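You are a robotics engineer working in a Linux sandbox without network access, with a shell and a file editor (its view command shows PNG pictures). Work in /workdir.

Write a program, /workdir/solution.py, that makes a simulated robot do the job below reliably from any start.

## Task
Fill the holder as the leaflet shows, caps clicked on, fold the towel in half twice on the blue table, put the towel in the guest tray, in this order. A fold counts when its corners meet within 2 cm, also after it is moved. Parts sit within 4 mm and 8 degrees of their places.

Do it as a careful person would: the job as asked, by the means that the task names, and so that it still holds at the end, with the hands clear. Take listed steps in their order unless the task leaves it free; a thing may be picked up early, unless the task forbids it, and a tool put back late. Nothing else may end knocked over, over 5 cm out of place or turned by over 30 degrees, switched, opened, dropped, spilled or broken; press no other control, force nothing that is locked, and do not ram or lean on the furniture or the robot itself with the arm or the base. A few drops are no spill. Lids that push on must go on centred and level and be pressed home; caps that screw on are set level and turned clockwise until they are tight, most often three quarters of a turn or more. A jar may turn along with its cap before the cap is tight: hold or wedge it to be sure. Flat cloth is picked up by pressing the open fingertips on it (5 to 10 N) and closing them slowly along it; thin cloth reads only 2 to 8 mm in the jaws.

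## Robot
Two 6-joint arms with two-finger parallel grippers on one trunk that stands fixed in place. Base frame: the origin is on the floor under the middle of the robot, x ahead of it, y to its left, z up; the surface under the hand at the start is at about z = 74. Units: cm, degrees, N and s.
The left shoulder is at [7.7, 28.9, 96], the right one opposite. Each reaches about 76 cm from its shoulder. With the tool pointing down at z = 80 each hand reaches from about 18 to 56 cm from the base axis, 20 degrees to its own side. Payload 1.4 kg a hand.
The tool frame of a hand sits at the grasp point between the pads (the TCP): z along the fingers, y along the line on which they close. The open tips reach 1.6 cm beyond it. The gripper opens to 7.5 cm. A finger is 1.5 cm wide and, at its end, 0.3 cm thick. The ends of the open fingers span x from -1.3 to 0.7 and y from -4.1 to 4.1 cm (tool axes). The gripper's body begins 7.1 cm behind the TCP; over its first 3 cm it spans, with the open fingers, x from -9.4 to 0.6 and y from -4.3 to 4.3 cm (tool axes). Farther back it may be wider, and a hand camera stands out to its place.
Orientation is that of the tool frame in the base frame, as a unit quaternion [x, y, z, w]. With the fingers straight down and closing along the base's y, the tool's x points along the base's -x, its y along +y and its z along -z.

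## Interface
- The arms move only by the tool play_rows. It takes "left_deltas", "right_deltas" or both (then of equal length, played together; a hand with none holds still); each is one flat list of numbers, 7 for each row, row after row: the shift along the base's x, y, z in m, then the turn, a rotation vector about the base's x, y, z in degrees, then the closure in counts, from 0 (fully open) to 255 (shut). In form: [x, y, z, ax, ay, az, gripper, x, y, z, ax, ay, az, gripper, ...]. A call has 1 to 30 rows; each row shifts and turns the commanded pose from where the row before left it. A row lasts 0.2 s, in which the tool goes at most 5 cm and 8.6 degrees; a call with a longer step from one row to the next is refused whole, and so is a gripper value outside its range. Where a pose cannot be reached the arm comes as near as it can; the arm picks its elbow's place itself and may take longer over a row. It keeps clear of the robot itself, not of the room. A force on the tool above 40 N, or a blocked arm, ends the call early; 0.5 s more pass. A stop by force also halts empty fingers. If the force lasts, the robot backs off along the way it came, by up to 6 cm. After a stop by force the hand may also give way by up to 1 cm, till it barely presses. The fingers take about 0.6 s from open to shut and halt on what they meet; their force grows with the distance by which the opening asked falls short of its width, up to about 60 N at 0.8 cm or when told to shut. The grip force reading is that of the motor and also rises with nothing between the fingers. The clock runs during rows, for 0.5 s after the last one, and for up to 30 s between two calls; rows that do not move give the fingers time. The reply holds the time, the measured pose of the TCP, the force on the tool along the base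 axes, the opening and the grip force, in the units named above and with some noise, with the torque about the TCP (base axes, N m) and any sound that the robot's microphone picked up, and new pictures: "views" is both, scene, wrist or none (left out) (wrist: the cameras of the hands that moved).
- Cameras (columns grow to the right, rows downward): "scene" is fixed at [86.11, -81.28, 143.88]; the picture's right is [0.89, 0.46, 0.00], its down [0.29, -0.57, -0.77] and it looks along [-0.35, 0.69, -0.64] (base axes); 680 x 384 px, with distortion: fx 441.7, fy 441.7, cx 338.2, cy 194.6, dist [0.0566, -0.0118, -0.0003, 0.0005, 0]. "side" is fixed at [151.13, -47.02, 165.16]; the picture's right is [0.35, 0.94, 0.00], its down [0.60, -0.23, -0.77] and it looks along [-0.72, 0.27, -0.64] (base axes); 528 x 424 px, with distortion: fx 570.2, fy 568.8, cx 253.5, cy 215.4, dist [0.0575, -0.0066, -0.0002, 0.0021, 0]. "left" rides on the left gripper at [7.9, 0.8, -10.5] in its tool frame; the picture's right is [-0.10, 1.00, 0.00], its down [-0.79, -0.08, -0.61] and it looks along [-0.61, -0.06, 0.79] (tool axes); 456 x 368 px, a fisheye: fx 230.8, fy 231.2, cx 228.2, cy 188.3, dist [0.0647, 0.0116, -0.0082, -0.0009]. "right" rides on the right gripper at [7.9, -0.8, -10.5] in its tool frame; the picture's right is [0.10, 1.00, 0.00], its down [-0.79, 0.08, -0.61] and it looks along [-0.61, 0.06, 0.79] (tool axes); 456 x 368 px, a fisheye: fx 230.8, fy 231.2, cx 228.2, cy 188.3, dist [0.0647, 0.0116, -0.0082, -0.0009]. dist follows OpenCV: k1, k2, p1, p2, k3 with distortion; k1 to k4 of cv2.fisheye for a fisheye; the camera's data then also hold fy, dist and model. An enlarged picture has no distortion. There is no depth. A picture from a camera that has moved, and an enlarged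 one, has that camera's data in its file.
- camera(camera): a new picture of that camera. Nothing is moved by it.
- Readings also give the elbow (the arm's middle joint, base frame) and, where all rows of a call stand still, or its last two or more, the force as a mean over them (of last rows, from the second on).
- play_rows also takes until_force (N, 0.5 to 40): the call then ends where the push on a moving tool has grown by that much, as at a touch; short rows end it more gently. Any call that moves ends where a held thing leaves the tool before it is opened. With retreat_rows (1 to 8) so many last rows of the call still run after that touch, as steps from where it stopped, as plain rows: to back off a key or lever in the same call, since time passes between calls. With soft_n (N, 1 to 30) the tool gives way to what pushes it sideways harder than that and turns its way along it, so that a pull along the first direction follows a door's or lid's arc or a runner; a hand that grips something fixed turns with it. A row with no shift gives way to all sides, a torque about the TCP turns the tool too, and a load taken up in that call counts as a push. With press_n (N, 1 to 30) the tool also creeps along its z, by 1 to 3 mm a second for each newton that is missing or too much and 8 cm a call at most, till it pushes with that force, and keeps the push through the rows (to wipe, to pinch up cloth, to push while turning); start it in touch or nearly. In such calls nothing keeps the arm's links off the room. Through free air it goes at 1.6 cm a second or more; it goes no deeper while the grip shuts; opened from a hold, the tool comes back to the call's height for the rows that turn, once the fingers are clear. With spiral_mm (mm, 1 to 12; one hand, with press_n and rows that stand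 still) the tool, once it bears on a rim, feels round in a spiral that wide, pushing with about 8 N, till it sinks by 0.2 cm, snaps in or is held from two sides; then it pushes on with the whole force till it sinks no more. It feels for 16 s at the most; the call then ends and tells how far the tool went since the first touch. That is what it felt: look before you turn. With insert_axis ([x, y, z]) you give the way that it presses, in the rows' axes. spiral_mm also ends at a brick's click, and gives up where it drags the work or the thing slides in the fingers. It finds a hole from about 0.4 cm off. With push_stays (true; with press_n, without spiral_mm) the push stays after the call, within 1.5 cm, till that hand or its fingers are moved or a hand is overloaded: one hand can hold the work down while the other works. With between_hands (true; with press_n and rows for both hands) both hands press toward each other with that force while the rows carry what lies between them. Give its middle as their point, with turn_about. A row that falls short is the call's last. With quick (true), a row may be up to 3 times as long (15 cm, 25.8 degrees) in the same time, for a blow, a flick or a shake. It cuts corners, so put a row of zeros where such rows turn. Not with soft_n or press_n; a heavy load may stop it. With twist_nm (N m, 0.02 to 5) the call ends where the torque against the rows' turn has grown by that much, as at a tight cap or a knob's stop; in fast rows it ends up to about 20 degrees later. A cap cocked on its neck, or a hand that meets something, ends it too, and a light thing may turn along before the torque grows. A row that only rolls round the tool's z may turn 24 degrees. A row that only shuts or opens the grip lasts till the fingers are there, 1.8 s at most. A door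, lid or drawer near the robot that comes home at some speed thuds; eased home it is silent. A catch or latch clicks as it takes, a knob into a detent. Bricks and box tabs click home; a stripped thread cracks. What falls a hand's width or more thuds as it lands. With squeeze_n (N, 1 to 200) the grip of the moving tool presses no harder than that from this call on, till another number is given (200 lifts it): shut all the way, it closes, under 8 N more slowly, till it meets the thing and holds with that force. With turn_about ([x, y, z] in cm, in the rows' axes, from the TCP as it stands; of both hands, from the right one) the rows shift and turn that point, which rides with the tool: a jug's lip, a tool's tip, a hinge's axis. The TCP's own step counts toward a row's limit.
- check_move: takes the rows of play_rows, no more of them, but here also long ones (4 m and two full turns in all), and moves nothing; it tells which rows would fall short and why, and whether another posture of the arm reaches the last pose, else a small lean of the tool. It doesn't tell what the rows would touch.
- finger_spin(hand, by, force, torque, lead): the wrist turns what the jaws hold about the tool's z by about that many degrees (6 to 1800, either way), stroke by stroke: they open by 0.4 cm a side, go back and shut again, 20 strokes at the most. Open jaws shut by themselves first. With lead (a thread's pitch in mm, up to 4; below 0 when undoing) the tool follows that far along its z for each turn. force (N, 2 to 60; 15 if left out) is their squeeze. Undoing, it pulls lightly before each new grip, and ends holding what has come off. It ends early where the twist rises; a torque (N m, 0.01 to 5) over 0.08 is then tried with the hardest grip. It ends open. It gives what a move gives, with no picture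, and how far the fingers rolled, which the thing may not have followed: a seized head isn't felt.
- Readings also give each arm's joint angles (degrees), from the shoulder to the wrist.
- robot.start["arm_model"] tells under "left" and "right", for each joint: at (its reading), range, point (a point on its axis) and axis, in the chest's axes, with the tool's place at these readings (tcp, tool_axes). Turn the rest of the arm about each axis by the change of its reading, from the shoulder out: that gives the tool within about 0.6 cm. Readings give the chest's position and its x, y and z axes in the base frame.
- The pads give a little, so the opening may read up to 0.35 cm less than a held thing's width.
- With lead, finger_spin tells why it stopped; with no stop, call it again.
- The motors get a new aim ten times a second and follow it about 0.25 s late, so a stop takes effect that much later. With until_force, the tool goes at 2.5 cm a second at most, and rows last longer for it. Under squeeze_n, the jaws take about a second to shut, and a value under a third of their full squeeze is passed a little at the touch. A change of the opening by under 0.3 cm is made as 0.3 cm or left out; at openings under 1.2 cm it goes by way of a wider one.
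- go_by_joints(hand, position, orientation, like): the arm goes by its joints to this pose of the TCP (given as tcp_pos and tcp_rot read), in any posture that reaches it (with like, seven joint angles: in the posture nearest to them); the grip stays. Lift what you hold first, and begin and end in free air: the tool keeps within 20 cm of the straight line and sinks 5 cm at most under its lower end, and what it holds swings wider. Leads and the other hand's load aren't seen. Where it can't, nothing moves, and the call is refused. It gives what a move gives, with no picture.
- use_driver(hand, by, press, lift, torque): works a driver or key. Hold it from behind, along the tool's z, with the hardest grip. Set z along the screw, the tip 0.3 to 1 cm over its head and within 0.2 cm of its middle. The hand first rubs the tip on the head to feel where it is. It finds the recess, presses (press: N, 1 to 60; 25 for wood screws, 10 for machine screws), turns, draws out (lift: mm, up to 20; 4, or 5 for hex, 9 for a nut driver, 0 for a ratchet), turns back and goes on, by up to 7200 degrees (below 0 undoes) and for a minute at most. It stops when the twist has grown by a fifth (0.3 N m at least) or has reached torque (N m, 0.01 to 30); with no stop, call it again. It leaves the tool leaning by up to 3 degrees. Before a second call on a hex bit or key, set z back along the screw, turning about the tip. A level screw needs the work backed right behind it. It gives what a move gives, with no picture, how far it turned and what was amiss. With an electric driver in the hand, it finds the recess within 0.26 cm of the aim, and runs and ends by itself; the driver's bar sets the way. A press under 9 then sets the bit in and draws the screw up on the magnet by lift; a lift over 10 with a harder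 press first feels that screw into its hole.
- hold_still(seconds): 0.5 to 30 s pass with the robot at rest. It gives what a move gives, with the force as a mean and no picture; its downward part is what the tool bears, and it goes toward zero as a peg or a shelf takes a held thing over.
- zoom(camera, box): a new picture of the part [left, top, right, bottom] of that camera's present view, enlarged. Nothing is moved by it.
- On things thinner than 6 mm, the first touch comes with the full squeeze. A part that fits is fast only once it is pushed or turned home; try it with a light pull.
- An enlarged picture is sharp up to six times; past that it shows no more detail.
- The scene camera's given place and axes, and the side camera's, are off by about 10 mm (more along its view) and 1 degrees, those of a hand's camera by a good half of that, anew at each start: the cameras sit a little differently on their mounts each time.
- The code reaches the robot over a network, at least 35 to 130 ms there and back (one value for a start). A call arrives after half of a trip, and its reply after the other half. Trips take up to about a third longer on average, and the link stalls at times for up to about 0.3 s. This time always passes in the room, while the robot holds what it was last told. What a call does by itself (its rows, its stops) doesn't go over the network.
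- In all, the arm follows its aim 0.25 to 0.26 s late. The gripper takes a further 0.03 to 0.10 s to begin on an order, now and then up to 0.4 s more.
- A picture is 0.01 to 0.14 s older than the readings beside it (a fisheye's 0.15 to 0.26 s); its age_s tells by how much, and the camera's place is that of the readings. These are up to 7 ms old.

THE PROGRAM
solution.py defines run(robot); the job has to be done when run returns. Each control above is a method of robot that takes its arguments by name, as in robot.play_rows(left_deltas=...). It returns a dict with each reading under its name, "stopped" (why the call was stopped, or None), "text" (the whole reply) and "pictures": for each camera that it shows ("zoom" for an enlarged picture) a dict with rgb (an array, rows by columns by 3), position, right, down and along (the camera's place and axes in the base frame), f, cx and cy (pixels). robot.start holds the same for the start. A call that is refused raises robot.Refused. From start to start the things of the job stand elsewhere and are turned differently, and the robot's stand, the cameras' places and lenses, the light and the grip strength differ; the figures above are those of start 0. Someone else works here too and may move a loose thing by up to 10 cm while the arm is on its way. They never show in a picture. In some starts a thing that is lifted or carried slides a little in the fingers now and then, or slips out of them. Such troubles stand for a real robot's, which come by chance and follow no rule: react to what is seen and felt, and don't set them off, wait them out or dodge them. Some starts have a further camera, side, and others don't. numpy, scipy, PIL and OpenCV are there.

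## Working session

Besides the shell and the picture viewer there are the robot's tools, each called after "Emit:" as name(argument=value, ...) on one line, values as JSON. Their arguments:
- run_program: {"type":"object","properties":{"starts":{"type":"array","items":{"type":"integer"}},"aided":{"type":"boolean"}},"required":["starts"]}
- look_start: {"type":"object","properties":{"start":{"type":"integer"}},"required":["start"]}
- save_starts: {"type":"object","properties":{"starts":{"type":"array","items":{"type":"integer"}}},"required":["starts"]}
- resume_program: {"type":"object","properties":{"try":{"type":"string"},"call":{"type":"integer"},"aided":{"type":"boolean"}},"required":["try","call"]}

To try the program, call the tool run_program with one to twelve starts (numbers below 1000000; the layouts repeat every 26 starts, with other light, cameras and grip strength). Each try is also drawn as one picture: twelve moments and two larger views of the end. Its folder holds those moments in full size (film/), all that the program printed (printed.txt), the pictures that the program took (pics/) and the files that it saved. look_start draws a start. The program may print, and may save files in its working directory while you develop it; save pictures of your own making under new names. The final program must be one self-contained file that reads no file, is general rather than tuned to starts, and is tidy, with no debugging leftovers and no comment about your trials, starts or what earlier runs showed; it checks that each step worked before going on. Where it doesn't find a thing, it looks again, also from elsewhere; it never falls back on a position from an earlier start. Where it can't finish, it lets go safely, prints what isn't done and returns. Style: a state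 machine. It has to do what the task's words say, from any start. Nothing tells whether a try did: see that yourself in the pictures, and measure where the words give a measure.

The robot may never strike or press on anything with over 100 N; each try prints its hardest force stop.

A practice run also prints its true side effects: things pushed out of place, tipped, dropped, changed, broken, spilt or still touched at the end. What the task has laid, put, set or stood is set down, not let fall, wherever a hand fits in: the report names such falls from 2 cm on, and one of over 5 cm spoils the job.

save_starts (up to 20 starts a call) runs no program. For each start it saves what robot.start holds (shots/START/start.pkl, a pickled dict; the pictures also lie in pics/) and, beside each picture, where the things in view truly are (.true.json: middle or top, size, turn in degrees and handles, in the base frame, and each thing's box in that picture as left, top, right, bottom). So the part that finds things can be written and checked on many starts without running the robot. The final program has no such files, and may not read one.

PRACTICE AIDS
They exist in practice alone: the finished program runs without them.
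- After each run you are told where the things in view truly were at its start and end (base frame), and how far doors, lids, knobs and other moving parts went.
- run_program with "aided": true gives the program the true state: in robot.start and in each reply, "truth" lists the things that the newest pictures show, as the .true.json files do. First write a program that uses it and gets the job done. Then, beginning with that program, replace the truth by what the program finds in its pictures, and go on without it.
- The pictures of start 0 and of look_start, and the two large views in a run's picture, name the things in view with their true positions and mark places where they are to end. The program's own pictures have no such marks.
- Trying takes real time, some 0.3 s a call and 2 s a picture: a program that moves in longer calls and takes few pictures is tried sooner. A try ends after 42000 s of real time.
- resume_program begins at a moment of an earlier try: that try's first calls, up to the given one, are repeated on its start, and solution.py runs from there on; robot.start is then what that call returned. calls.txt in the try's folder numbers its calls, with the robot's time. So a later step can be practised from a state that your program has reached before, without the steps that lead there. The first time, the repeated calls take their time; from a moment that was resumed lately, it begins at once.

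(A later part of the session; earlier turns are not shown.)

```bash
cd /workdir && cat src/g_towel.py
```

```text
# ---------------------------------------------------------------------------------------------
# Seeing the towel
# ---------------------------------------------------------------------------------------------

LONG, SHORT = 39.5, 26.0
DIAGONAL = np.hypot(LONG, SHORT)
FOLDED_DEPTH = 12.55
LAYER = 0.7
CELL = 0.25
# The least score of a corner that lies flat.
FLAT = 0.68
# How far from a corner the long edge is pinched.
INSET = 1.8
BANDS = np.array([0.15, 0.45, 0.9])


def disc(radius):
    return cv2.getStructuringElement(cv2.MORPH_ELLIPSE, (2 * round(radius / CELL) + 1,) * 2)


def corner_plan(side):
    """A square tip of cloth on the bare table, with a white stripe that runs beside its short edge."""
    def band(sign):
        return np.r_[grid(np.arange(1, 7.5), sign * BANDS), grid(-sign * BANDS, [-1, -2, -3, -4, -8.5, -9.5])]

    plan = [(np.array([[0.5, -0.5], [0.5, -1], [1, -0.5]]), {YELLOW: 0.1, TABLE: -0.1}),
            (band(-1), {YELLOW: 0.35, TABLE: -0.35}), (band(1), {YELLOW: -0.35, TABLE: 0.35}),
            (grid([0.9, 1.8, 2.7, 3.6], -np.linspace(4.4, 7.9, 8)), {WHITE: 0.6, OTHER: 0.6, TABLE: -0.3})]
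    return [(points * (1, side), worth) for points, worth in plan]


class Corner:
    """A corner that lies flat. Its x runs along the short edge; side is 1 if the cloth lies right of that."""

    def __init__(self, pose, side, score=0.0):
        self.pose, self.side, self.score = pose, side, score
        self.point, self.heading = place(pose), azimuth(pose[..., :3, 0])

    @classmethod
    def pair(cls, middle, length=LONG):
        """The left and the right end of an edge."""
        return [cls(middle @ shift([0, side * length / 2, 0]), side) for side in (1, -1)]

    def moved(self, along, outward):
        return Corner(self.pose @ shift([along, self.side * outward, 0]), self.side)

    def opposite(self):
        """Once the towel is folded: the corner at the other end of the short edge."""
        return Corner(self.pose @ shift([FOLDED_DEPTH, 0, 0]) @ turn(2, 180), -self.side, self.score)

    def points_to(self, point):
        """By how many degrees its long edge misses a point."""
        return abs(wrap(azimuth(point - self.point) - self.heading + 90 * self.side))

    def hem(self, facing):
        """Axes for a pinch across the short edge (0), or across the long one by a hand that faces left (1) or right (-1)."""
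        return Corner(self.pose @ shift([0, -self.side * INSET, 0]) @ turn(2, 90 * facing), facing) if facing else self

    def frames(self, stroke):
        """Frames for the fingertips from rows of: way along the short edge, way outward, height and lean."""
        return self.pose[..., None, :, :] @ shift(stroke[:, :3] * (1, self.side, 1)) @ turn(0, -self.side * stroke[:, 3])

    def fitted(self, views, layers=1, reach=2.5, swing=12):
        z, template = TABLE_Z + LAYER * (layers - 0.5), corner_plan(self.side)
        plan, _ = match_plan(views, z, template, self.point, reach, self.heading + np.arange(-swing, swing + 1, 4), 0.3)
        plan, score = match_plan(views, z, template, plan, 0.5, plan[2] + np.arange(-4, 5), 0.1)
        return Corner(flat_pose(*plan), self.side, score)


def edge_between(left, right):
    """The middle of the edge between two corners, with x square to it."""
    return flat_pose(*(left.point + right.point)[:2] / 2, azimuth(left.point - right.point) - 90)


class Tip:
    """A place where the towel's outline juts out: perhaps one of its corners."""

    def __init__(self, footprint, point, fill):
        self.point, self.fill = at_height(point, TABLE_Z), fill
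        self.outward = azimuth(point - footprint.points[norm(footprint.points - point) < 5].mean(0))
        guesses = [Corner(flat_pose(*point[:2], self.outward - 135 * side), side) for side in (1, -1)]
        self.corner = max((guess.fitted(footprint.views, 1, 1.5, 20) for guess in guesses), key=lambda corner: corner.score)
        self.striped = footprint.stripe(self.corner, 6.0)

    @property
    def flat(self):
        return self.corner.score > FLAT and self.striped > 0.6 and self.fill > 0.25

    @property
    def likeness(self):
        """How much it looks like a corner, from 0 to 1."""
        return 1.0 if self.flat else np.clip((0.4 - self.fill) * 4, 0, 0.6) + 0.2 * max(self.striped, 0)


class Footprint:
    """The towel from above, as the part of a plane that all pictures show covered by it."""

    def __init__(self, views, around, z):
        axis = np.arange(-45, 45, CELL)
        self.views, self.cells = views, grid(axis + around[0], axis + around[1], [z]).reshape(len(axis), len(axis), 3)
        labels = np.array([view.label_at(self.cells) for view in views])
        sights, bare = (labels < DARK).sum(0), np.isin(labels, (TABLE, BROWN)).any(0)
        yellow = ((labels == YELLOW).sum(0) > 0.4 * sights) & ~bare
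        yellow = cv2.morphologyEx(yellow.astype(np.uint8), cv2.MORPH_OPEN, disc(0.25))
        cloth = cv2.morphologyEx(yellow, cv2.MORPH_CLOSE, disc(2.0)) & ~bare
        count, parts, stats, _ = cv2.connectedComponentsWithStats(cloth)
        self.mask = ndimage.binary_fill_holes(parts == (1 + stats[1:, 4].argmax() if count > 1 else -1))
        self.white = np.isin(labels, (WHITE, OTHER)).sum(0) > 0.4 * sights
        self.points = self.cells[self.mask]
        self.area = len(self.points) * CELL ** 2
        self.hidden = self.cells[(cv2.dilate(self.mask.astype(np.uint8), disc(1.5)) > 0) & (sights == 0)]

    @property
    def middle(self):
        return at_height(self.points.mean(0), TABLE_Z)

    def tips(self):
        fills = cv2.filter2D(self.mask.astype(np.float32), -1, disc(4) / disc(4).sum())
        outline = max(cv2.findContours(self.mask.astype(np.uint8), cv2.RETR_EXTERNAL, cv2.CHAIN_APPROX_NONE)[0], key=len)
        columns, rows = outline[:, 0].T
        fills = ndimage.gaussian_filter1d(fills[rows, columns], 1.5, mode='wrap')
        jutting = (fills == ndimage.minimum_filter1d(fills, 25, mode='wrap')) & (fills < 0.42)
        return [Tip(self, point, fill) for point, fill in zip(self.cells[rows, columns][jutting], fills[jutting])]

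    def box(self, heading):
        """The tightest rectangle round it: the middle of its near side, its depth and length; and the towel's least depth."""
        frames = turn(2, heading + np.arange(-44, 45, 0.5))
        frame = frames[np.ptp(carry(inverse(frames), self.points[::3]), axis=1)[:, :2].prod(1).argmin()]
        ahead, aside, _ = carry(inverse(frame), self.points).T
        counts, borders = np.histogram(aside, 6, (aside.min() + 2, aside.max() - 2))
        near = frame @ shift([ahead.min(), (aside.min() + aside.max()) / 2, TABLE_Z])
        return near, np.ptp(ahead), np.ptp(aside), counts.min() * CELL ** 2 / (borders[1] - borders[0])

    def still_there(self, view):
        core = self.cells[cv2.erode(self.mask.astype(np.uint8), disc(1.0)) > 0]
        labels = view.label_at(core)
        return np.sum(labels == TABLE) < 0.05 * np.sum(labels < DARK) + 100

    def stripe(self, corner, distance):
        """How plainly a white stripe meets a corner's long edge at about this distance from it."""
        aside = np.arange(-4, 4.1, 0.4)
        lines = carry(corner.pose, grid(np.arange(-0.5, 9, CELL), -corner.side * (distance + aside), [0]))
        index = tuple(np.round((lines - self.cells[0, 0])[:, :2] / CELL).astype(int).clip(0, len(self.cells) - 1).T)
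        cloth, white = (layer[index].reshape(-1, len(aside)) for layer in (self.mask, self.white))
        inward = np.cumsum(cloth, 0) * CELL
        whiteness = (cloth & white & (inward > 0.5) & (inward <= 4.5)).sum(0) * CELL / 4
        return whiteness[abs(aside) < 1.7].max() - np.median(whiteness)

    def promise(self, *tips):
        """How well the towel is likely to hang from two tips: best from the ends of a long edge that lies on top."""
        span = norm(tips[0].point - tips[1].point)
        value = (min(span, 44) - 38) / 10 + (tips[0].likeness + tips[1].likeness) / 2
        for tip, other in (tips, tips[::-1]):
            if tip.flat and tip.corner.points_to(other.point) < 18 and span < LONG + 1.5:
                side = tip.corner.side
                edge = Corner(flat_pose(*tip.point[:2], azimuth(other.point - tip.point) + 90 * side), side)
                return value + np.clip(3 * (self.stripe(edge, LONG / 2 - 0.5) - 0.3), -0.6, 1.5 * other.likeness)
        return value


def survey_towel(arms, around, layers):
    """Looks down on the towel from two places, and again wherever its outline is hidden."""
    aside = arms[0].scene.table[:3, 0] * (9 if layers < 4 else 3)
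    in_tray = arms[0].scene.within_tray(around) > 3
    views, targets = fixed_views(arms[0].link, arms[0].scene) if in_tray else [], [around - aside, around + aside]
    for _ in range(3):
        for target in targets:
            views += look_with_either(arms, target, 0.0, 2.0)
        footprint = Footprint(views or fixed_views(arms[0].link, arms[0].scene), around, around[2] + LAYER * layers / 2)
        if footprint.area < 100:
            around, views = spot_towel(arms), []
            targets = [around - aside, around + aside]
        elif len(footprint.hidden) * CELL ** 2 > 3:
            targets = footprint.hidden[np.argsort(footprint.hidden @ aside)[[0, -1]]]
        else:
            break
    if footprint.area < 100:
        raise Trouble('the towel is not to be seen')
    return footprint


def fixed_views(link, scene):
    return [scene.view(camera, link.picture(camera)) for camera in link.fixed_cameras]


def look_at_tray(arms):
    scene = arms[0].scene
    views = look_with_either(arms, place(scene.tray), 0.0, 2.0) + fixed_views(arms[0].link, scene)
    if not scene.find_tray(views, place(scene.tray), 14):
        raise Trouble('the tray is not to be seen')


def spot_towel(arms):
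    """Where the fixed cameras show the towel."""
    link, scene = arms[0].link, arms[0].scene
    footprint = Footprint(fixed_views(link, scene), carry(scene.holder, [0, -15, 0]), TABLE_Z + 1)
    if footprint.area < 20:
        raise Trouble('the towel is not to be seen')
    return footprint.middle
```

```bash
cd /workdir && cat src/h_strokes.py
```

```text
# ---------------------------------------------------------------------------------------------
# Planning the ways of the towel
# ---------------------------------------------------------------------------------------------

NIP = np.array([0.2, 0.0, 1.6])
TILTS = np.arange(-25, 76, 7.5)
SWIVELS_ON_CLOTH = np.arange(-60, 61, 20)
LEANS = np.array([-20, -10, 0, 12, 24, 36, 48])
# Degrees by which the hand's stance may stray: while the cloth lies, bends, hangs from both hands and from one.
FIRM, EASY, FREE, LOOSE = 5, 20, 35, 60
SHAKING_HEIGHTS = (48, 43, 38)
DEAR = 10
ARM_LENGTH = 81


class EdgeGrip:
    """A pinch across an edge: one fingertip bears on the cloth, the other sweeps the hem up against it.

    The first rests so high over the table and drags the cloth for a share of the closing. The hand therefore leans more
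    and more as it closes: by the degrees given at least, and further where the arm can.
    """

    def __init__(self, layers, along, opening, lean, rest, press=5.0, drag=0.0, clear=1.0, floor=-0.3, rows=8):
        self.layers, self.along, self.opening, self.lean, self.press, self.clear = layers, along, opening, lean, press, clear
        self.hem, self.gaps = opening - clear, np.linspace(opening, min(1 + 0.3 * layers, 1.6), rows)
        leans = np.degrees(np.arcsin(rest / (self.gaps + 0.3)))
        self.outer_finger = stroke(along, clear - (1 - drag) * (opening - self.gaps), floor, leans, 0)
        self.start = np.array([[min(3.5, along + 2), -1, 10, leans[0], EASY], [along, -self.hem, 0, self.lean, FIRM]])


def stroke(along, outward, height, lean, give):
    """A way for the fingertips in the axes of a corner."""
    return np.stack(np.broadcast_arrays(along, outward, height, lean, give), -1).astype(float)


def first_fold_strokes(grip):
    """Peeling the towel up, laying its lower half away from the robot, and bringing the upper half back.

    The lower edge must meet the table on a shallow slope, or it would roll under.
    """
    angles, radius = np.radians([90, 70, 55, 35, 20, 0]), 12.25 - grip.hem
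    peel = stroke(0, -grip.hem - np.array([1, 4]), [6, 14], grip.lean, 10)
    lay = stroke(0, [4, 3, -0.5, -4, -6.5, -10.4, -13.5, -14.5], [27, 25.2, 24, 23, 22, 18.5, 15.5, 12.5], grip.lean, 10)
    arc = stroke(0, radius * np.cos(angles) - 12.25, 1.7 + 0.9 * radius * np.sin(angles), grip.lean, [10] * 5 + [FIRM])
    return np.r_[grip.start, peel], np.r_[lay, arc]


def second_fold_stroke(grip):
    """The pinch, an arc to the strip's other end, and the way out from under the hem."""
    angles, radius = np.radians(np.arange(18, 181, 18)), LONG / 2 - grip.hem - 0.8
    shares = (1 - np.cos(angles)) / 2
    arc = stroke(grip.along, -grip.hem - 2 * radius * shares, 2.8 * shares + 0.8 * radius * np.sin(angles),
                 np.linspace(grip.lean, 5, 10), [EASY] * 9 + [15])
    return np.r_[grip.start, arc, arc[-1:] + (0, -2.5, 3.5, 0, 0)]


def stack_lifting_stroke(grip):
    """The stack is held close by its corners, which keeps them together, so it hangs askew."""
    return np.r_[grip.start, stroke(grip.along + np.array([0, 0.6, 1.7, 3.4]), -grip.hem - np.array([0, 3, 8, 12]),
                                    [5, 11, 18, 25], grip.lean, [10, 15, EASY, EASY])]


def stack_laying_stroke(run_up):
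    """Laying the stack down with the crease first. With a run-up shorter than itself it lies less smoothly."""
    rest = np.array([1, 0.955, 0.85, 0.715, 0.57, 0.36, 0.17, 0])
    return stroke(STACK_GRIP.along + np.minimum(6.4 * rest, 5.6), -2 - run_up * rest, [25.5, 21.5, 19.5, 17, 14, 9.5, 5.2, 1.3],
                  np.linspace(35, 40, 8), [EASY] + [8] * 6 + [FIRM])


SHEET_GRIP = EdgeGrip(layers=1, along=2.0, opening=4.2, lean=15, rest=0.43)
HEM_GRIP = EdgeGrip(layers=1, along=0.0, opening=3.5, lean=15, rest=0.43)
STRIP_GRIP = EdgeGrip(layers=2, along=6.5, opening=5.0, lean=22, rest=0.8, drag=0.65)
STACK_GRIP = EdgeGrip(layers=4, along=3.2, opening=6.5, lean=26, rest=1.2, press=12.0, drag=0.6, rows=15)
# With both fingertips lightly on the cloth, only its top layer comes along.
TOP_GRIP = EdgeGrip(layers=0, along=2.0, opening=3.2, lean=0, rest=0.0, press=2.0, clear=-1.5, floor=-0.8)
PEEL, FIRST_FOLD = first_fold_strokes(HEM_GRIP)
SECOND_FOLD = second_fold_stroke(STRIP_GRIP)
LIFT_STACK = stack_lifting_stroke(STACK_GRIP)
# Where the stack hangs before it is laid down, in the axes of the corner to be.
HANGING_STACK = grid([0, 8, 16], [-24.5, -20], [8, 16])


def effort(arm, poses, opening):
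    """How awkward poses are for an arm: without end where they are out of reach or something is in the way."""
    angles, slack = arm.reach(poses)
    cost, near = np.full(slack.shape, np.inf), slack > 1
    centres, radii = arm.balls(angles[near], opening)
    over_table = np.where(radii > 1.3, centres[..., 2] - TABLE_Z - 1.5, 9)
    room = (np.minimum(arm.scene.gap(centres, hollow=True), over_table) - radii) * np.where(radii < 0.7, 2.5, 1)
    room = np.minimum(room.min(-1), arm.body_room(angles[near], opening))
    cost[near] = np.where(room > 0.3, 8 / np.minimum(slack[near], 16) + 1 / np.clip(room, 0.3, 3), np.inf)
    return cost


class Course:
    """An arm's way through frames for its fingertips, priced for each stance (tilt) of the hand.

    At each frame the hand may tilt and swivel from that stance by about the degrees given, and lean more or less.
    """

    def __init__(self, arm, frames, give, opening, swivels=(0,), leans=(0,)):
        stances, choices = grid([0], TILTS), grid(swivels, TILTS, leans)
        holds = turn(0, -choices[:, 2]) @ tool_pose(0 * UP, *choices[:, :2].T) @ shift(-NIP)
        self.options = frames[..., None, :, :] @ holds
        straying = (norm(stances[:, None] - choices[:, :2]) / np.reshape(give, (-1, 1, 1))) ** 2
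        leaning = (choices[:, 2] / np.where(place(frames)[..., 2:] > TABLE_Z + 1, 30, 3)) ** 2
        cost = (effort(arm, self.options, opening) + leaning)[..., None, :] + straying
        self.picks, cost = cost.argmin(-1), cost.min(-1)
        self.costs = cost.mean(-2) + 0.3 * cost.max(-2) + abs(TILTS - 10) / 40
        self.arm, self.cost = arm, self.costs.min(-1)

    @classmethod
    def along(cls, arm, opening, *parts, **freedom):
        """The course for strokes, each given with its corner."""
        frames = np.concatenate([corner.frames(rows) for corner, rows in parts], -3)
        return cls(arm, frames, np.concatenate([rows[:, 4] for _, rows in parts]), opening, **freedom)

    def poses(self, stance=None):
        stance = self.costs.argmin() if stance is None else stance
        if np.isinf(self.costs[stance]):
            raise Trouble(f'the {self.arm.hand} arm has no way with the towel')
        return self.options[np.arange(len(self.options)), self.picks[:, stance]]


def hem_course(arm, facing, *parts, leans=LEANS):
    """The course of a hand that holds the long edge beside a corner; each stroke is given with its corner."""
    course = Course.along(arm, HEM_GRIP.opening, *[(corner.hem(facing), rows) for corner, rows in parts], leans=facing * leans)
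    course.facing = facing
    return course


def hanging_course(arm, facing, frames, give=FREE, pinches=np.empty((0, 4, 4)), opening=3.0):
    """A course on which the towel hangs from a hand that faces left (1), right (-1) or about ahead (0)."""
    freedom = dict(leans=facing * LEANS) if facing else dict(swivels=SWIVELS_ON_CLOTH)
    gives = [FIRM, 10, EASY][:len(pinches)] + [EASY if facing else give] * len(frames)
    course = Course(arm, np.r_[pinches, frames @ turn(2, 90 * facing) @ turn(0, -12 * facing)], gives, opening, **freedom)
    course.facing = facing
    return course


def cheapest(courses):
    return min(courses, key=lambda course: course.cost)


def apart(courses):
    """The least distance between the two arms along their courses."""
    (left, left_radii), (right, right_radii) = (course.arm.balls(course.arm.reach(course.poses())[0], 3.5) for course in courses)
    return (norm(left[:, :, None] - right[:, None]) - left_radii[:, None] - right_radii).min()


def feasible(courses, dearest=DEAR):
    return all(course.cost < dearest for course in courses) and apart(courses) > 2


def room_round(scene, frames, length, depth):
    cloth = carry(frames, grid(np.linspace(0, depth, 6), np.linspace(-0.5, 0.5, 13) * length, [1]))
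    return np.minimum(scene.gap(cloth), scene.inset(cloth) - 1.5).min(-1)


def sites(scene, length, depth):
    """Free rectangles on the table, as the middles of their near sides, and the room round them."""
    along, inset, yaw = grid(np.arange(-33, 25, 3), np.arange(4, 17, 1.5), [-16, -8, 0, 8, 16]).T
    along = along + carry(inverse(scene.table), place(scene.holder))[0]
    frames = scene.table @ shift(np.c_[along, inset, 0 * yaw]) @ turn(2, 90 + yaw)
    room = room_round(scene, frames, length, depth)
    return frames[room > 1.5], room[room > 1.5]


class Berth:
    """An arm's best way of laying a stack in the tray, for each stance; off the middle or a little askew if need be."""

    def __init__(self, arm, side):
        end, skew, aside, along, cut = grid([0, 180], np.arange(-24, 25, 8), np.arange(-3.6, 3.7, 1.2),
                                            [-1.2, 0, 1.2, 2.4], [0, 1.5, 3, 4.5, 7]).T
        frames = (arm.scene.tray @ turn(2, end) @ shift(np.c_[aside, side * along, 0 * end]) @ turn(2, skew)
                  @ shift([-SHORT / 4, side * LONG / 4, 0]))
        hanging = carry(frames, HANGING_STACK * (1, side, 1))
        brushing = -np.minimum(body_gap(hanging), arm.scene.gap(hanging)).min(1, initial=0)
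        prices = 0.6 * (abs(skew) / 6 + abs(aside)) ** 2 + 0.3 * along ** 2 + 0.4 * cut ** 2 + 4 * brushing
        self.costs, self.ways = np.full(len(TILTS), np.inf), {}
        for index in np.argsort(prices):
            if prices[index] > self.costs.min():
                break
            corner, rows = Corner(frames[index], side), stack_laying_stroke(20 - cut[index])
            if norm(place(corner.frames(rows)) - arm.linkage.base).max() < ARM_LENGTH:
                course = Course.along(arm, 4, (corner, rows), leans=side * LEANS)
                self.ways.update(dict.fromkeys(np.flatnonzero(course.costs + prices[index] < self.costs), (course, corner)))
                self.costs = np.minimum(self.costs, course.costs + prices[index])

    def plan(self, stance):
        """The hand's poses in the stance nearest to this one, and where the stack's corners will lie."""
        if not self.ways:
            raise Trouble('the tray is out of reach')
        stance = np.argmin(self.costs + abs(TILTS - TILTS[stance]))
        course, corner = self.ways[stance]
        return course.poses(stance), corner


def swing_to(arm, goal):
    """The way to a pose on which the hanging stack keeps off the bottles and the robot, by a bow if need be."""
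    shares, ways = np.linspace(0, 1, 13)[1:, None], []
    for delay, inward, lift in grid([1, 3], [-6, 0, 6, 12], [0, 4, 8]):
        angles = arm.angles + (arm.reach(goal)[0] - arm.angles) * shares ** (1, delay, delay, delay, 1, 1)
        poses = arm.drift @ arm.calibration.true_links(arm.hand, angles)[:, 6]
        poses = shift((lift * UP - inward * level(arm.heading_to(place(poses)))) * np.sin(np.pi * shares)) @ poses
        hem = place(poses @ shift(NIP))[:, None] + np.r_[4.5 * CIRCLE, 9 * CIRCLE] - (LONG / 2 + 1) * UP
        bottles = box_gap(arm.scene.holder, (-13, -1.7, -20), (13, 1.7, CEILING - TABLE_Z), hem)
        room = np.minimum(bottles, body_gap(hem) + 2).min(1).clip(-9, 2.5)
        ways.append((effort(arm, poses, 1.5).clip(0, 50).max() + (delay + abs(inward) + lift) / 12 - room.sum(), poses))
    return min(ways, key=lambda way: way[0])[1]


def hem_costs(arms, edges, rows, leans=LEANS[2::2]):
    """What a stroke costs both arms from the ends of each of these long edges."""
    return sum(np.min([hem_course(arm, facing, (corner, rows), leans=leans).cost for facing in (1, -1)], 0)
               for arm, corner in zip(arms, Corner.pair(edges)))


def folding_site(arms):
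    """Where the strip's open side should lie so that all that follows is in reach, and the side of its flap."""
    frames, room = sites(arms[0].scene, LONG + 2, SHORT / 2 + 0.5)
    first = 12 / np.minimum(room, 6) + hem_costs(arms, frames, FIRST_FOLD[[-1]])
    near = first < first.min() + DEAR
    frames, first = frames[near], 12 / np.minimum(room[near], 6) + hem_costs(arms, frames[near], FIRST_FOLD[[0, 7, -1]])
    frames, first = frames[np.isfinite(first)], first[np.isfinite(first)]
    ends, plans = Corner.pair(frames), []
    for flap, end in (ends, ends[::-1]):
        berths = {arm: Berth(arm, end.side).costs for arm in arms}
        carries = [(Course.along(arm, STACK_GRIP.opening, (end, LIFT_STACK[[1, -1]])).costs + berth).min(-1)
                   for arm, berth in berths.items() if np.isfinite(berth).any()]
        cost = first + np.min(carries, 0, initial=np.inf)
        for index in np.argsort(cost)[:min(40, np.isfinite(cost).sum())]:
            flips = (Corner(flap.pose[index] @ shift([(0, 0, 0), (-2, 0, 0)]), flap.side), SECOND_FOLD[1::2])
            second = np.min([Course.along(arm, STRIP_GRIP.opening, flips).cost for arm in arms], 0).clip(0, (np.inf, DEAR)).mean()
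            plans.append((cost[index] + second, index, flap.side))
    cost, index, side = min(plans, default=(np.inf, 0, 0))
    if np.isinf(cost):
        raise Trouble('there is no place to fold the towel')
    return frames[index], side


def spreading_stroke(hang, depth, run_up):
    """Laying a towel that hangs so far from two hands away from the robot; a long run-up keeps its lower edge flat."""
    heights = np.r_[hang + np.array([3, 1.2, -1.6, -4.5]), np.linspace(hang - 8, 2.5, 4)]
    ahead = np.r_[-run_up, 1 - run_up, 5.2 - run_up / 2, 9.3, hang - heights[4:] + (5.3, 5.5, 4.2, 2.5)]
    return stroke(np.minimum(ahead, depth - 2), 0, heights, 0, FREE)


def spreading_site(arms):
    """The place where the towel can be laid out deepest with its near corners easy to pinch, and that depth."""
    scene, (frames, _) = arms[0].scene, sites(arms[0].scene, LONG + 4, 16)
    pinches = sum(hem_costs(arms, frames @ shift(stray), PEEL[:2], LEANS[2:3]) for stray in ((-2, 1, 0), (3, -1, 0))) / 2
    near = pinches < pinches.min() + DEAR
    frames, pinches, plans = frames[near], pinches[near], []
    for depth in (26, 24, 22, 19, 16):
        room = room_round(scene, frames, LONG + 4, depth)
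        for index in np.flatnonzero(room > 1.5):
            plans.append((pinches[index] + 6 / min(room[index], 4) - depth / 2.5, index, depth))
    for _, index, depth in sorted(plans):
        strokes = [corner.frames(spreading_stroke(SHORT - 1.5, depth, 4)) for corner in Corner.pair(frames[index], LONG - 2)]
        if feasible([hanging_course(arm, 0, way) for arm, way in zip(arms, strokes)], DEAR / 2):
            return frames[index], depth
    raise Trouble('there is no place to spread the towel')


def plan_fold(arms, footprint, tips, site, least):
    """Both arms' courses for the first fold and the corners they start from, if a long edge lies flat."""
    for pair in permutations([tip for tip in tips if tip.flat and tip.corner.score > least], 2):
        left, right = corners = [tip.corner for tip in pair]
        in_line = max(left.points_to(right.point), right.points_to(left.point)) < 30
        if left.side > right.side and in_line and footprint.promise(*pair) > 2:
            courses = [cheapest(hem_course(arm, facing, (corner, PEEL), (end, FIRST_FOLD)) for facing in (1, -1))
                       for arm, corner, end in zip(arms, corners, Corner.pair(site))]
            if feasible(courses):
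                return courses, corners
    return None


def course_from(arm, tip, frames, give, other=None, top=None):
    """The easiest course that begins with a pinch at a tip of the towel and goes on through these frames.

    The towel hangs smoothest from a pinch across the edge that leads to the other hand's tip.
    Given the height of the top layer, the hand takes only that.
    """
    def side_for(heading):
        return 1 if wrap(heading - azimuth(frames[0, :3, 0])) > 0 else -1

    def way(grip, nip, outward, price):
        side = side_for(outward)
        return grip, Corner(flat_pose(*nip[:2], outward - 90 * side) @ shift([-grip.along, side * grip.hem, 0]), side), 0, price

    corner = tip.corner
    ways = [way(TOP_GRIP if top else STRIP_GRIP, tip.point - 4 * level(tip.outward), tip.outward + swing, 2 + abs(swing) / 25)
            for swing in (0, -25, 25, -50, 50)]
    if tip.flat and not top:
        ways.append(way(SHEET_GRIP, place(corner.frames(SHEET_GRIP.start)[1]), corner.heading + 90 * corner.side, 1.5))
    if tip.flat and other and corner.points_to(other.point) < 20:
        ways += [(HEM_GRIP, hem, side_for(hem.heading), -1) for hem in map(corner.hem, (1, -1))]
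    courses = []
    for grip, hem, facing, price in ways:
        hem = Corner(raised(hem.pose, top or 0), hem.side)
        pinches = raised(hem.frames(grip.start)[1], np.array([0, 4, 10.5]))
        course = hanging_course(arm, facing, frames, give, pinches, grip.opening + 2)
        fingers = place(hem.frames(stroke(grip.along, np.linspace(-grip.hem, grip.clear, 6), 0, 0, 0)))
        astride_rim = abs(arm.scene.within_tray(fingers)).min() < 1.5
        course.grip, course.hem, course.cost = grip, hem, course.cost + price + DEAR * astride_rim
        courses.append(course)
    return cheapest(courses)


def plan_spread(arms, tips, site):
    """Both arms' courses from a pinch at two tips of the towel to where it hangs over the site."""
    tips = sorted(tips, key=lambda tip: -tip.point @ site[:3, 1])
    middles = raised(between(edge_between(*tips), site @ shift([-1.5, 0, 0]), [0.1, 0.3, 0.55, 0.8, 1]),
                     np.array([17, 23, 27, 29, 29]))
    ends = Corner.pair(middles, norm(tips[0].point - tips[1].point) - 8)
    courses = [course_from(arm, tip, end.pose, FREE, other) for arm, tip, other, end in zip(arms, tips, tips[::-1], ends)]
    return courses if feasible(courses) else None


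def plan_laying(holds, site, depth, span):
    """Courses that lay the hanging towel out: from lower down, less deep, to one side or more steeply if need be.

    The ends of a diagonal are pinched again afterward, so they are kept well off the far things.
    """
    hang = np.clip(LONG * SHORT / (span + 3) - 1.5, 22, 33)
    depth = min(depth, 20) if span > LONG + 1 else depth
    changes = grid([0, 2, 5], [0, 4, 8, 12], [0, 3, -3, 7, -7], [0, 3, 6])
    for lower, shorter, aside, steeper in changes[np.argsort(abs(changes) @ (2, 1, 0.7, 0.6))]:
        way = spreading_stroke(hang - lower, depth - shorter, 7.5 - steeper)
        courses = [hanging_course(hold.arm, hold.facing, end.frames(way))
                   for hold, end in zip(holds, Corner.pair(site @ shift([0, aside, 0]), span))]
        if feasible(courses):
            return courses
    raise Trouble('there is no room to lay the towel out')


def shaking_lane(scene, site, depth):
    """The ends of a free line across the middle of the spreading site."""
    lanes = carry(site @ shift(grid([min(depth, 22) / 2], [0, 3, -3, 6, -6, 9, -9], [0])), [(0, 24, 0), (0, -24, 0)])
    return lanes[scene.gap(lanes + UP).min(1).clip(0, 6).argmax()]


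def halves(lane):
    return np.linspace(*lane, 5)[[[0, 2], [1, 3], [2, 4]]]


def shaking_frames(arm, nip, lanes, height):
    """Ways from a pinch up to where the towel hangs free, and down a slope that lays it out in a lane."""
    shares = np.array([(0.1, 0.1, 0.45), (0.3, 0.3, 0.68), (0.65, 0.65, 0.88), (1, 1, 1)])
    for lane in lanes:
        for start, end in (lane, lane[::-1]):
            points = np.r_[nip + (start + height * UP - nip) * shares, np.linspace(start + height * UP, end + 2 * UP, 7)[1:]]
            yield shift(points) @ turn(2, arm.heading_to(points))


def plan_shake(arms, tips, lanes, top=None):
    """The easiest course that hangs the towel from one of its tips, the first if it can be, and lays it in a lane."""
    for tip in tips:
        for height in SHAKING_HEIGHTS:
            course = cheapest(course_from(arm, tip, frames, LOOSE, top=top) for arm in arms
                              for frames in shaking_frames(arm, tip.point - 3 * level(tip.outward), lanes, height))
            if course.cost < DEAR:
                return course
    return None


def plan_rescue(arms, lane):
    """The easiest course on which one of the hands that still hold the towel lays it in a lane, or in a part of it."""
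    for lanes, height in product(([lane], halves(lane)), SHAKING_HEIGHTS):
        course = cheapest(hanging_course(arm, 0, frames, LOOSE) for arm in arms
                          for frames in shaking_frames(arm, nip_of(arm), lanes, height))
        if course.cost < DEAR:
            return course
    return None
```

```bash
cd /workdir && cat src/e_arm.py; cat q37.py
```

```text
# ---------------------------------------------------------------------------------------------
# Arms: shapes, routes and moves in true (calibrated) poses
# ---------------------------------------------------------------------------------------------

FULL_OPENING = 7.5
CEILING = TABLE_Z + 8.8
ROW_UNITS = np.array([100, 100, 100, 1, 1, 1])
# Degrees by which each joint's command must turn to take up the play that friction leaves.
PLAY = np.array([0.35, 0.7, 0.7, 0.7, 0.6, 0.6])
FELL_SHORT = re.compile(r'(left|right) hand out of reach\D*(\d+).*?short by ([\d.]+) cm and ([\d.]+) degrees')


def hand_balls(opening, side):
    """Balls (x, y, z, radius in tool axes) that fill the fingers, the gripper's body and the camera."""
    balls = [(8.6, 0.75 * side, -12, 1.6)] + [(x, 0, -12.2, 0.8) for x in (0, 2, 4, 6)]
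    balls += [(-4.4, 0, z, 3.0) for z in (-11, -14, -17)]
    balls += [(x, y, -7.9, 1.4) for x in (-8.4, -5.8, -3.2, -0.7) for y in (-2.8, 0, 2.8)]
    for z, back in ((1.3, -0.5), (0.4, -1.4), (-0.7, -2.3), (-2, -3.2), (-3.6, -4.6), (-5.4, -8.6)):
        radius = max(0.3, 0.17 + 0.13 * (1.6 - z))
        for x in np.linspace(0.65 - radius, back + radius, int((0.65 - back) / 1.6) + 2):
            balls += [(x, sign * (opening / 2 + radius), z, radius) for sign in (-1, 1)]
    return np.array(balls, float)


def closure_for(opening):
    return 255 * (1 - opening / FULL_OPENING)


def eased(count):
    """Shares of a way for so many rows, gentle at both ends."""
    share = np.arange(count + 1) / count
    return share + 0.6 * share * (1 - share) * (2 * share - 1)


class Link:
    """The connection to the robot, with its newest readings."""

    def __init__(self, robot):
        self.robot = robot
        self.readings = dict(robot.start)
        self.fixed_cameras = [camera for camera in ('side', 'scene') if camera in robot.start['pictures']]
        self.snaps = 0

    def call(self, control, **arguments):
        try:
            reply = getattr(self.robot, control)(**arguments)
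        except self.robot.Refused as refusal:
            raise Trouble(f'{control} was refused: {refusal}') from refusal
        self.readings.update(reply)
        self.snaps += 'snap' in str(reply.get('heard'))
        return reply

    def picture(self, camera):
        return self.call('camera', camera=camera)['pictures'][camera]

    def play(self, rows, **options):
        """Plays rows for one arm or both, and goes on after one that falls a little short. Gives the last reply."""
        start = shortfall = 0
        while True:
            parts = {arm: np.array(part[start:start + 30], float) for arm, part in rows.items()}
            reply = self.call('play_rows', **{f'{arm.hand}_deltas': part.ravel().tolist() for arm, part in parts.items()}, **options)
            short = {hand: (int(row), float(cm) + float(degrees) / 8) for hand, row, cm, degrees in FELL_SHORT.findall(reply['text'])}
            played = min([30] + [row for row, _ in short.values()])
            for arm, part in parts.items():
                arm.follow(part[:played], reply['stopped'] or '', short.get(arm.hand, (0, 0))[1])
            start, shortfall = start + played, shortfall + sum(amount for _, amount in short.values())
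            if shortfall > 3 and not reply['stopped']:
                return {**reply, 'stopped': 'the way is out of reach'}
            if reply['stopped'] or start >= max(map(len, rows.values())):
                return reply


class Arm:
    def __init__(self, hand, link, scene):
        self.hand, self.link, self.scene = hand, link, scene
        self.calibration = scene.calibration
        self.linkage = self.calibration.linkages[hand]
        self.home = tool_pose([20, 50 * self.linkage.side, 100], 55 * self.linkage.side, 15)
        self.closure, self.misses = 0.0, 0
        self.drift = np.eye(4)
        self.command, self.lag, self.sense = self.read_pose, np.zeros(6), np.ones(6)
        self.load = self.grasp = self.other = None

    def reading(self, name):
        return self.link.readings[f'{self.hand}_{name}']

    @property
    def angles(self):
        return self.linkage.angles(self.reading('joint angles'))

    @property
    def gap(self):
        return self.reading('finger_gap')

    @property
    def read_pose(self):
        pose = shift(self.reading('tcp_pos'))
        pose[:3, :3] = Rotation.from_quat(self.reading('tcp_rot')).as_matrix()
        return pose

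    @property
    def pose(self):
        """Where the tool truly is."""
        error = self.calibration.true_links(self.hand, self.angles)[6] @ inverse(self.linkage.tool(self.angles))
        return self.drift @ error @ self.read_pose

    def follow(self, rows, stopped, shortfall):
        """Keeps track of the commanded pose and closure through rows that have been played."""
        way = [self.command]
        for row in rows:
            way += [stepped(way[-1], row[:6] * ROW_UNITS * share) for share in (0.25, 0.5, 0.75, 1)]
        self.command, self.closure = way[-1], rows[-1, 6]
        step = difference(self.command, self.read_pose)
        pressing = norm(step[:3]) + norm(step[3:]) / 8 > shortfall + 1.2
        if "row's line" in stopped:
            self.command = min(way, key=lambda pose: norm(place(pose) - place(self.read_pose)))
        elif stopped or (shortfall and not pressing):
            self.command = self.read_pose

    def catch_up(self):
        """In free air the tool rests near its command; where it does not, the command was misjudged."""
        step = difference(self.command, self.read_pose)
        astray = norm(step[:3]) > 0.9 or norm(step[3:]) > 3
        if astray:
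            self.command = self.read_pose
        return astray

    def heading_to(self, point):
        return azimuth(point - self.linkage.base)

    def reach(self, poses):
        """Joint readings for true poses, and the slack that they leave."""
        return self.calibration.angles_for(self.hand, inverse(self.drift) @ poses)

    def balls(self, angles, opening, loaded=True, as_read=False):
        """Centres and radii of balls that fill the arm, the hand and its load."""
        links = self.linkage.links(angles) if as_read else self.drift @ self.calibration.true_links(self.hand, angles)
        parts = [(1, np.array([[0, 0, 17, 4.8], [0, 0, 26.4, 8]])), (2, grid([0, 8, 16, 24], [0], [5], [3.8])),
                 (3, np.array([[0, 0, 0, 4], [5, 0, -7.4, 3.2]])), (6, hand_balls(opening, self.linkage.side))]
        if loaded and self.load is not None:
            heights = (0.85,) if self.load.kind == CAP else (1.2, 3.5, 5.8)
            parts.append((6, np.c_[carry(self.grasp, np.outer(heights, UP)), np.full(len(heights), 1.7)]))
        centres = np.concatenate([carry(links[..., link, :, :], balls[:, :3]) for link, balls in parts], -2)
        return centres, np.concatenate([balls[:, 3] for _, balls in parts])

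    def body_room(self, angles, opening, guard=0.9):
        """Clearance from the robot's body, truly and as the robot's own guard reckons it."""
        centres, radii = self.balls(angles, opening)
        guarded = body_gap(self.balls(angles, opening, as_read=True)[0]) - guard
        between_fingers = body_gap(place(self.linkage.tool(angles))) - 1.2 - guard
        return np.minimum((np.minimum(body_gap(centres), guarded) - radii).min(-1), between_fingers)

    def room(self, angles):
        """Clearance in transit: above all loose things, and away from the leaflet and the robot."""
        centres, radii = self.balls(angles, self.gap)
        theirs, their_radii = self.other.balls(self.other.angles, self.other.gap)
        theirs, their_radii = theirs[their_radii > 1.3], their_radii[their_radii > 1.3]
        gap = np.minimum(centres[..., 2] - CEILING, self.scene.gap(centres, self.scene.things) - 1)
        gap = np.minimum(gap, (norm(centres[..., None, :] - theirs) - their_radii).min(-1) - 2)
        return np.minimum((gap - radii).min(-1), self.body_room(angles, self.gap))

    def route(self, goal):
        """Joint waypoints from here to the goal angles that keep clear of everything."""
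        start, shares = self.angles, np.linspace(0, 1, 13)[:, None]
        needed = min(0.8, *(self.room(np.array([start, goal])) - 0.4))
        if self.room(start + (goal - start) * shares).min() >= needed:
            return [start, goal]
        middle = self.calibration.true_links(self.hand, (start + goal) / 2)[6]
        heading, vias = self.heading_to(place(middle)), []
        for out, up, tilt in grid([0, -8, 8, -16, 16], [0, 4, 8, 14, 20], [0, 15, 35]):
            via, slack = self.reach(stepped(middle, np.r_[level(heading) * out + UP * up, level(heading - 90) * tilt]))
            if slack > 1:
                vias.append(via)
        for via in sorted(vias, key=lambda via: norm(via - start) + norm(via - goal)):
            if self.room(np.r_[start + (via - start) * shares, via + (goal - via) * shares]).min() >= needed:
                return [start, via, goal]
        raise Trouble(f'the {self.hand} arm has no free route')

    def rows(self, read_poses, opening=None):
        """Rows that lead through these poses (as read); the fingers go to the opening on the way."""
        steps = difference(read_poses[:-1], read_poses[1:]) / ROW_UNITS
        closure = self.closure if opening is None else closure_for(opening)
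        return np.c_[steps, np.full(len(steps), closure)]

    @staticmethod
    def row_count(read_poses, speed):
        """How many rows a finely sampled way needs at this speed (cm a row)."""
        steps = difference(read_poses[:-1], read_poses[1:])
        longest = np.maximum(norm(steps[:, :3]) / min(speed, 4.6), norm(steps[:, 3:]) / 8).max()
        return int(np.ceil(1.32 * longest * len(steps) + 1e-6))

    def play(self, rows, **options):
        """Plays rows; a stop that was not asked for is trouble."""
        reply = self.link.play({self: rows}, **options)
        stopped = reply['stopped'] or ''
        if stopped and ('left the tool' in stopped or 'until_force' not in options):
            raise Trouble(f'the {self.hand} arm stopped: {stopped}')
        return reply

    def travel(self, goal, opening=None):
        """Goes through free air to a pose above the loose things."""
        self.drift = np.eye(4)
        angles, slack = self.reach(goal)
        if slack < -1:
            raise Trouble(f'the {self.hand} arm cannot reach that pose')
        self.lag = np.zeros(6)
        self.catch_up()
        self.pass_through(np.array(self.route(angles)), opening)
        if self.catch_up():
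            self.line(goal)

    def pass_through(self, waypoints, opening):
        way = np.r_[0, np.cumsum(norm(np.diff(waypoints, axis=0)) + 1e-6)]
        ahead = difference(self.linkage.tool(waypoints[0]), self.command)

        def poses(shares):
            angles = np.stack([np.interp(shares * way[-1], way, joint) for joint in waypoints.T], -1)
            return np.array([stepped(pose, ahead * (1 - share)) for pose, share in zip(self.linkage.tool(angles), shares)])

        self.play(self.rows(poses(eased(self.row_count(poses(np.linspace(0, 1, 41)), 4.6))), opening))

    def aim_for(self, goal):
        """The joint angles to command for a true pose, given the lag that friction was seen to leave."""
        angles, slack = self.reach(goal)
        if np.min(slack) < -4:
            raise Trouble(f'the {self.hand} arm cannot reach that pose')
        return angles + self.lag

    def leg(self, start, end, speed):
        return between(start, end, eased(self.row_count(np.array([start, end]), speed)))[1:]

    def line_rows(self, goal, speed=2.5, opening=None):
        poses = self.leg(self.command, self.linkage.tool(self.aim_for(goal)), speed)
        return self.rows(np.concatenate([[self.command], poses]), opening)

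    def line(self, goal, speed=2.5, opening=None, **options):
        return self.play(self.line_rows(goal, speed, opening), **options)

    def pass_by(self, goals):
        """Goes through true poses that lie close together, one to a row."""
        return self.play(self.rows(np.concatenate([[self.command], self.linkage.tool(self.aim_for(np.array(goals)))])))

    def approach(self, goal, speed=2.0):
        """Comes down to a pose with each joint turning its usual way at the end, so that its lag repeats."""
        now, angles = self.linkage.solve(self.command)[0], self.aim_for(goal)
        if not self.lag.any():
            self.sense = np.sign(angles - self.aim_for(raised(goal, 1.0)))
            self.sense[[0, 4, 5]] = 1, -1, 1
        via, end = self.linkage.tool(np.array([angles - self.sense * np.maximum(self.sense * (angles - now), PLAY), angles]))
        self.play(self.rows(np.concatenate([[self.command], self.leg(self.command, via, 2), [via], self.leg(via, end, speed)])))
        if norm(self.miss(goal)) > 1.6:
            raise Trouble(f'something holds the {self.hand} arm back')
        self.lag = angles - self.reach(self.pose)[0]

    def miss(self, goal):
        return place(self.pose) - place(goal)

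    def bearing(self, goal, point, force):
        """The command at which the tool, in this true pose, bears down on one of its points with a force."""
        angles = self.aim_for(goal)
        return self.linkage.tool(angles + self.linkage.strain(angles, carry(self.linkage.tool(angles), point), -force * UP))

    def push(self, start, point, forces):
        """From the command `start`, at which it just touches, the tool bears down on a point with these forces."""
        angles = self.linkage.solve(start)[0]
        strain = self.linkage.strain(angles, carry(start @ inverse(self.pose), point), -UP)
        count = self.row_count(self.linkage.tool(angles + np.outer(np.linspace(*forces, 5), strain)), 1.2)
        poses = self.linkage.tool(angles + np.outer(np.linspace(*forces, count + 1), strain))
        return self.play(self.rows(np.concatenate([[self.command], poses[1:]])))

    def grip(self, opening, rows=1, **options):
        closures = np.linspace(self.closure, closure_for(opening), rows + 1)[1:]
        return self.play(np.c_[np.zeros((rows, 6)), closures], **options)

    def lifted(self, pose, opening, loaded=True):
        """The pose straight above this one at which hand and load are over the loose things."""
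        balls = hand_balls(opening, self.linkage.side)
        lowest = (carry(pose, balls[:, :3])[..., 2] - balls[:, 3]).min(-1)
        if loaded and self.load is not None:
            lowest = np.minimum(lowest, place(pose @ self.grasp)[..., 2] - 0.5)
        return raised(pose, np.maximum(CEILING + 1.0 - lowest, 0))

    def rise(self, speed=2.5):
        """Straight up out of the work, as far as needed and as far as the arm can; but first away from the robot's beam."""
        pose = self.pose
        way = between(pose, self.lifted(pose, self.gap), np.linspace(0, 1, 11))
        way = way[:max(1, np.argmin(np.r_[self.reach(way)[1] > -2, False]))]
        room = self.body_room(self.reach(way)[0], self.gap).min()
        if room < -0.4:
            way = shift((0.5 - room) * unit(place(pose) - place(pose).clip((0, -35, 0), (8, 35, 200)))) @ way
            self.line(way[0], speed)
        if norm(place(way[-1]) - place(pose)) > 0.5:
            self.line(way[-1], speed)

    @property
    def parked(self):
        return norm(self.miss(self.home)) < 4

    def park(self):
        if not self.parked:
            self.rise()
            self.travel(self.home)

    def look(self):
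        """Takes a picture with the hand's camera and lets the scene take it in."""
        calibration = self.calibration
        view = self.scene.view(self.hand, self.link.picture(self.hand), self.angles)
        self.drift = np.eye(4)
        if self.gap > FULL_OPENING - 0.05:
            calibration.add_fingertips(view, self.read_pose)
        covers = [] if self.load is None else hulls_of(view, shape_of(self.load.kind), self.pose @ self.grasp)
        view.seen = self.scene.observe(view, covers)
        calibration.aim(view)
        drift = twist(calibration.values[calibration.blocks[self.hand][calibration.DRIFT]])
        self.drift = view.pose @ drift @ inverse(view.pose)
        return view


def unknown_scene(link):
    """A scene of which nothing is known yet, and the two arms in it."""
    scene = Scene()
    left, right = arms = [Arm(hand, link, scene) for hand in HANDS]
    left.other, right.other = right, left
    return scene, arms


from rp import *
R={2:[],4:[]}
for f in sorted(glob.glob('runs/114_*/snap/look*.pkl')+glob.glob('runs/093_*/snap/look*.pkl')):
    name,c,v,T=Un(open(f,'rb')).load()
    if name not in('sight2','sight4'): continue
    n=int(name[-1]); q=carry(inverse(c.pose),T)*(1,c.side,1); q=q[norm(q[:,:2])<5]; q=q[np.argsort(q[:,2])]
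    if len(q)!=n: continue
    e=carry(inverse(c.pose),v.eye)*(1,c.side,1)
    R[n].append((int(f.split('start')[1][:3]),e[0]/e[2],e[1]/e[2],q[0,0],q[-1,0],q[0,1],q[-1,1],q[:,0].min(),q[:,1].max()))
import pickle; pickle.dump(R,open('/tmp/sight.pkl','wb'))
for n in R:
    A=np.array(R[n]); print(n,len(A))
    for col,outs in((1,(3,4,7)),(2,(5,6,8))):
        B=A[np.argsort(A[:,col])]
        for P in np.array_split(B,7): print('  slope %.2f'%P[:,col].mean(),'bottom/top/outermost',P[:,outs].mean(0).round(2),'sd',P[:,outs].std(0).round(2))
        print()
```

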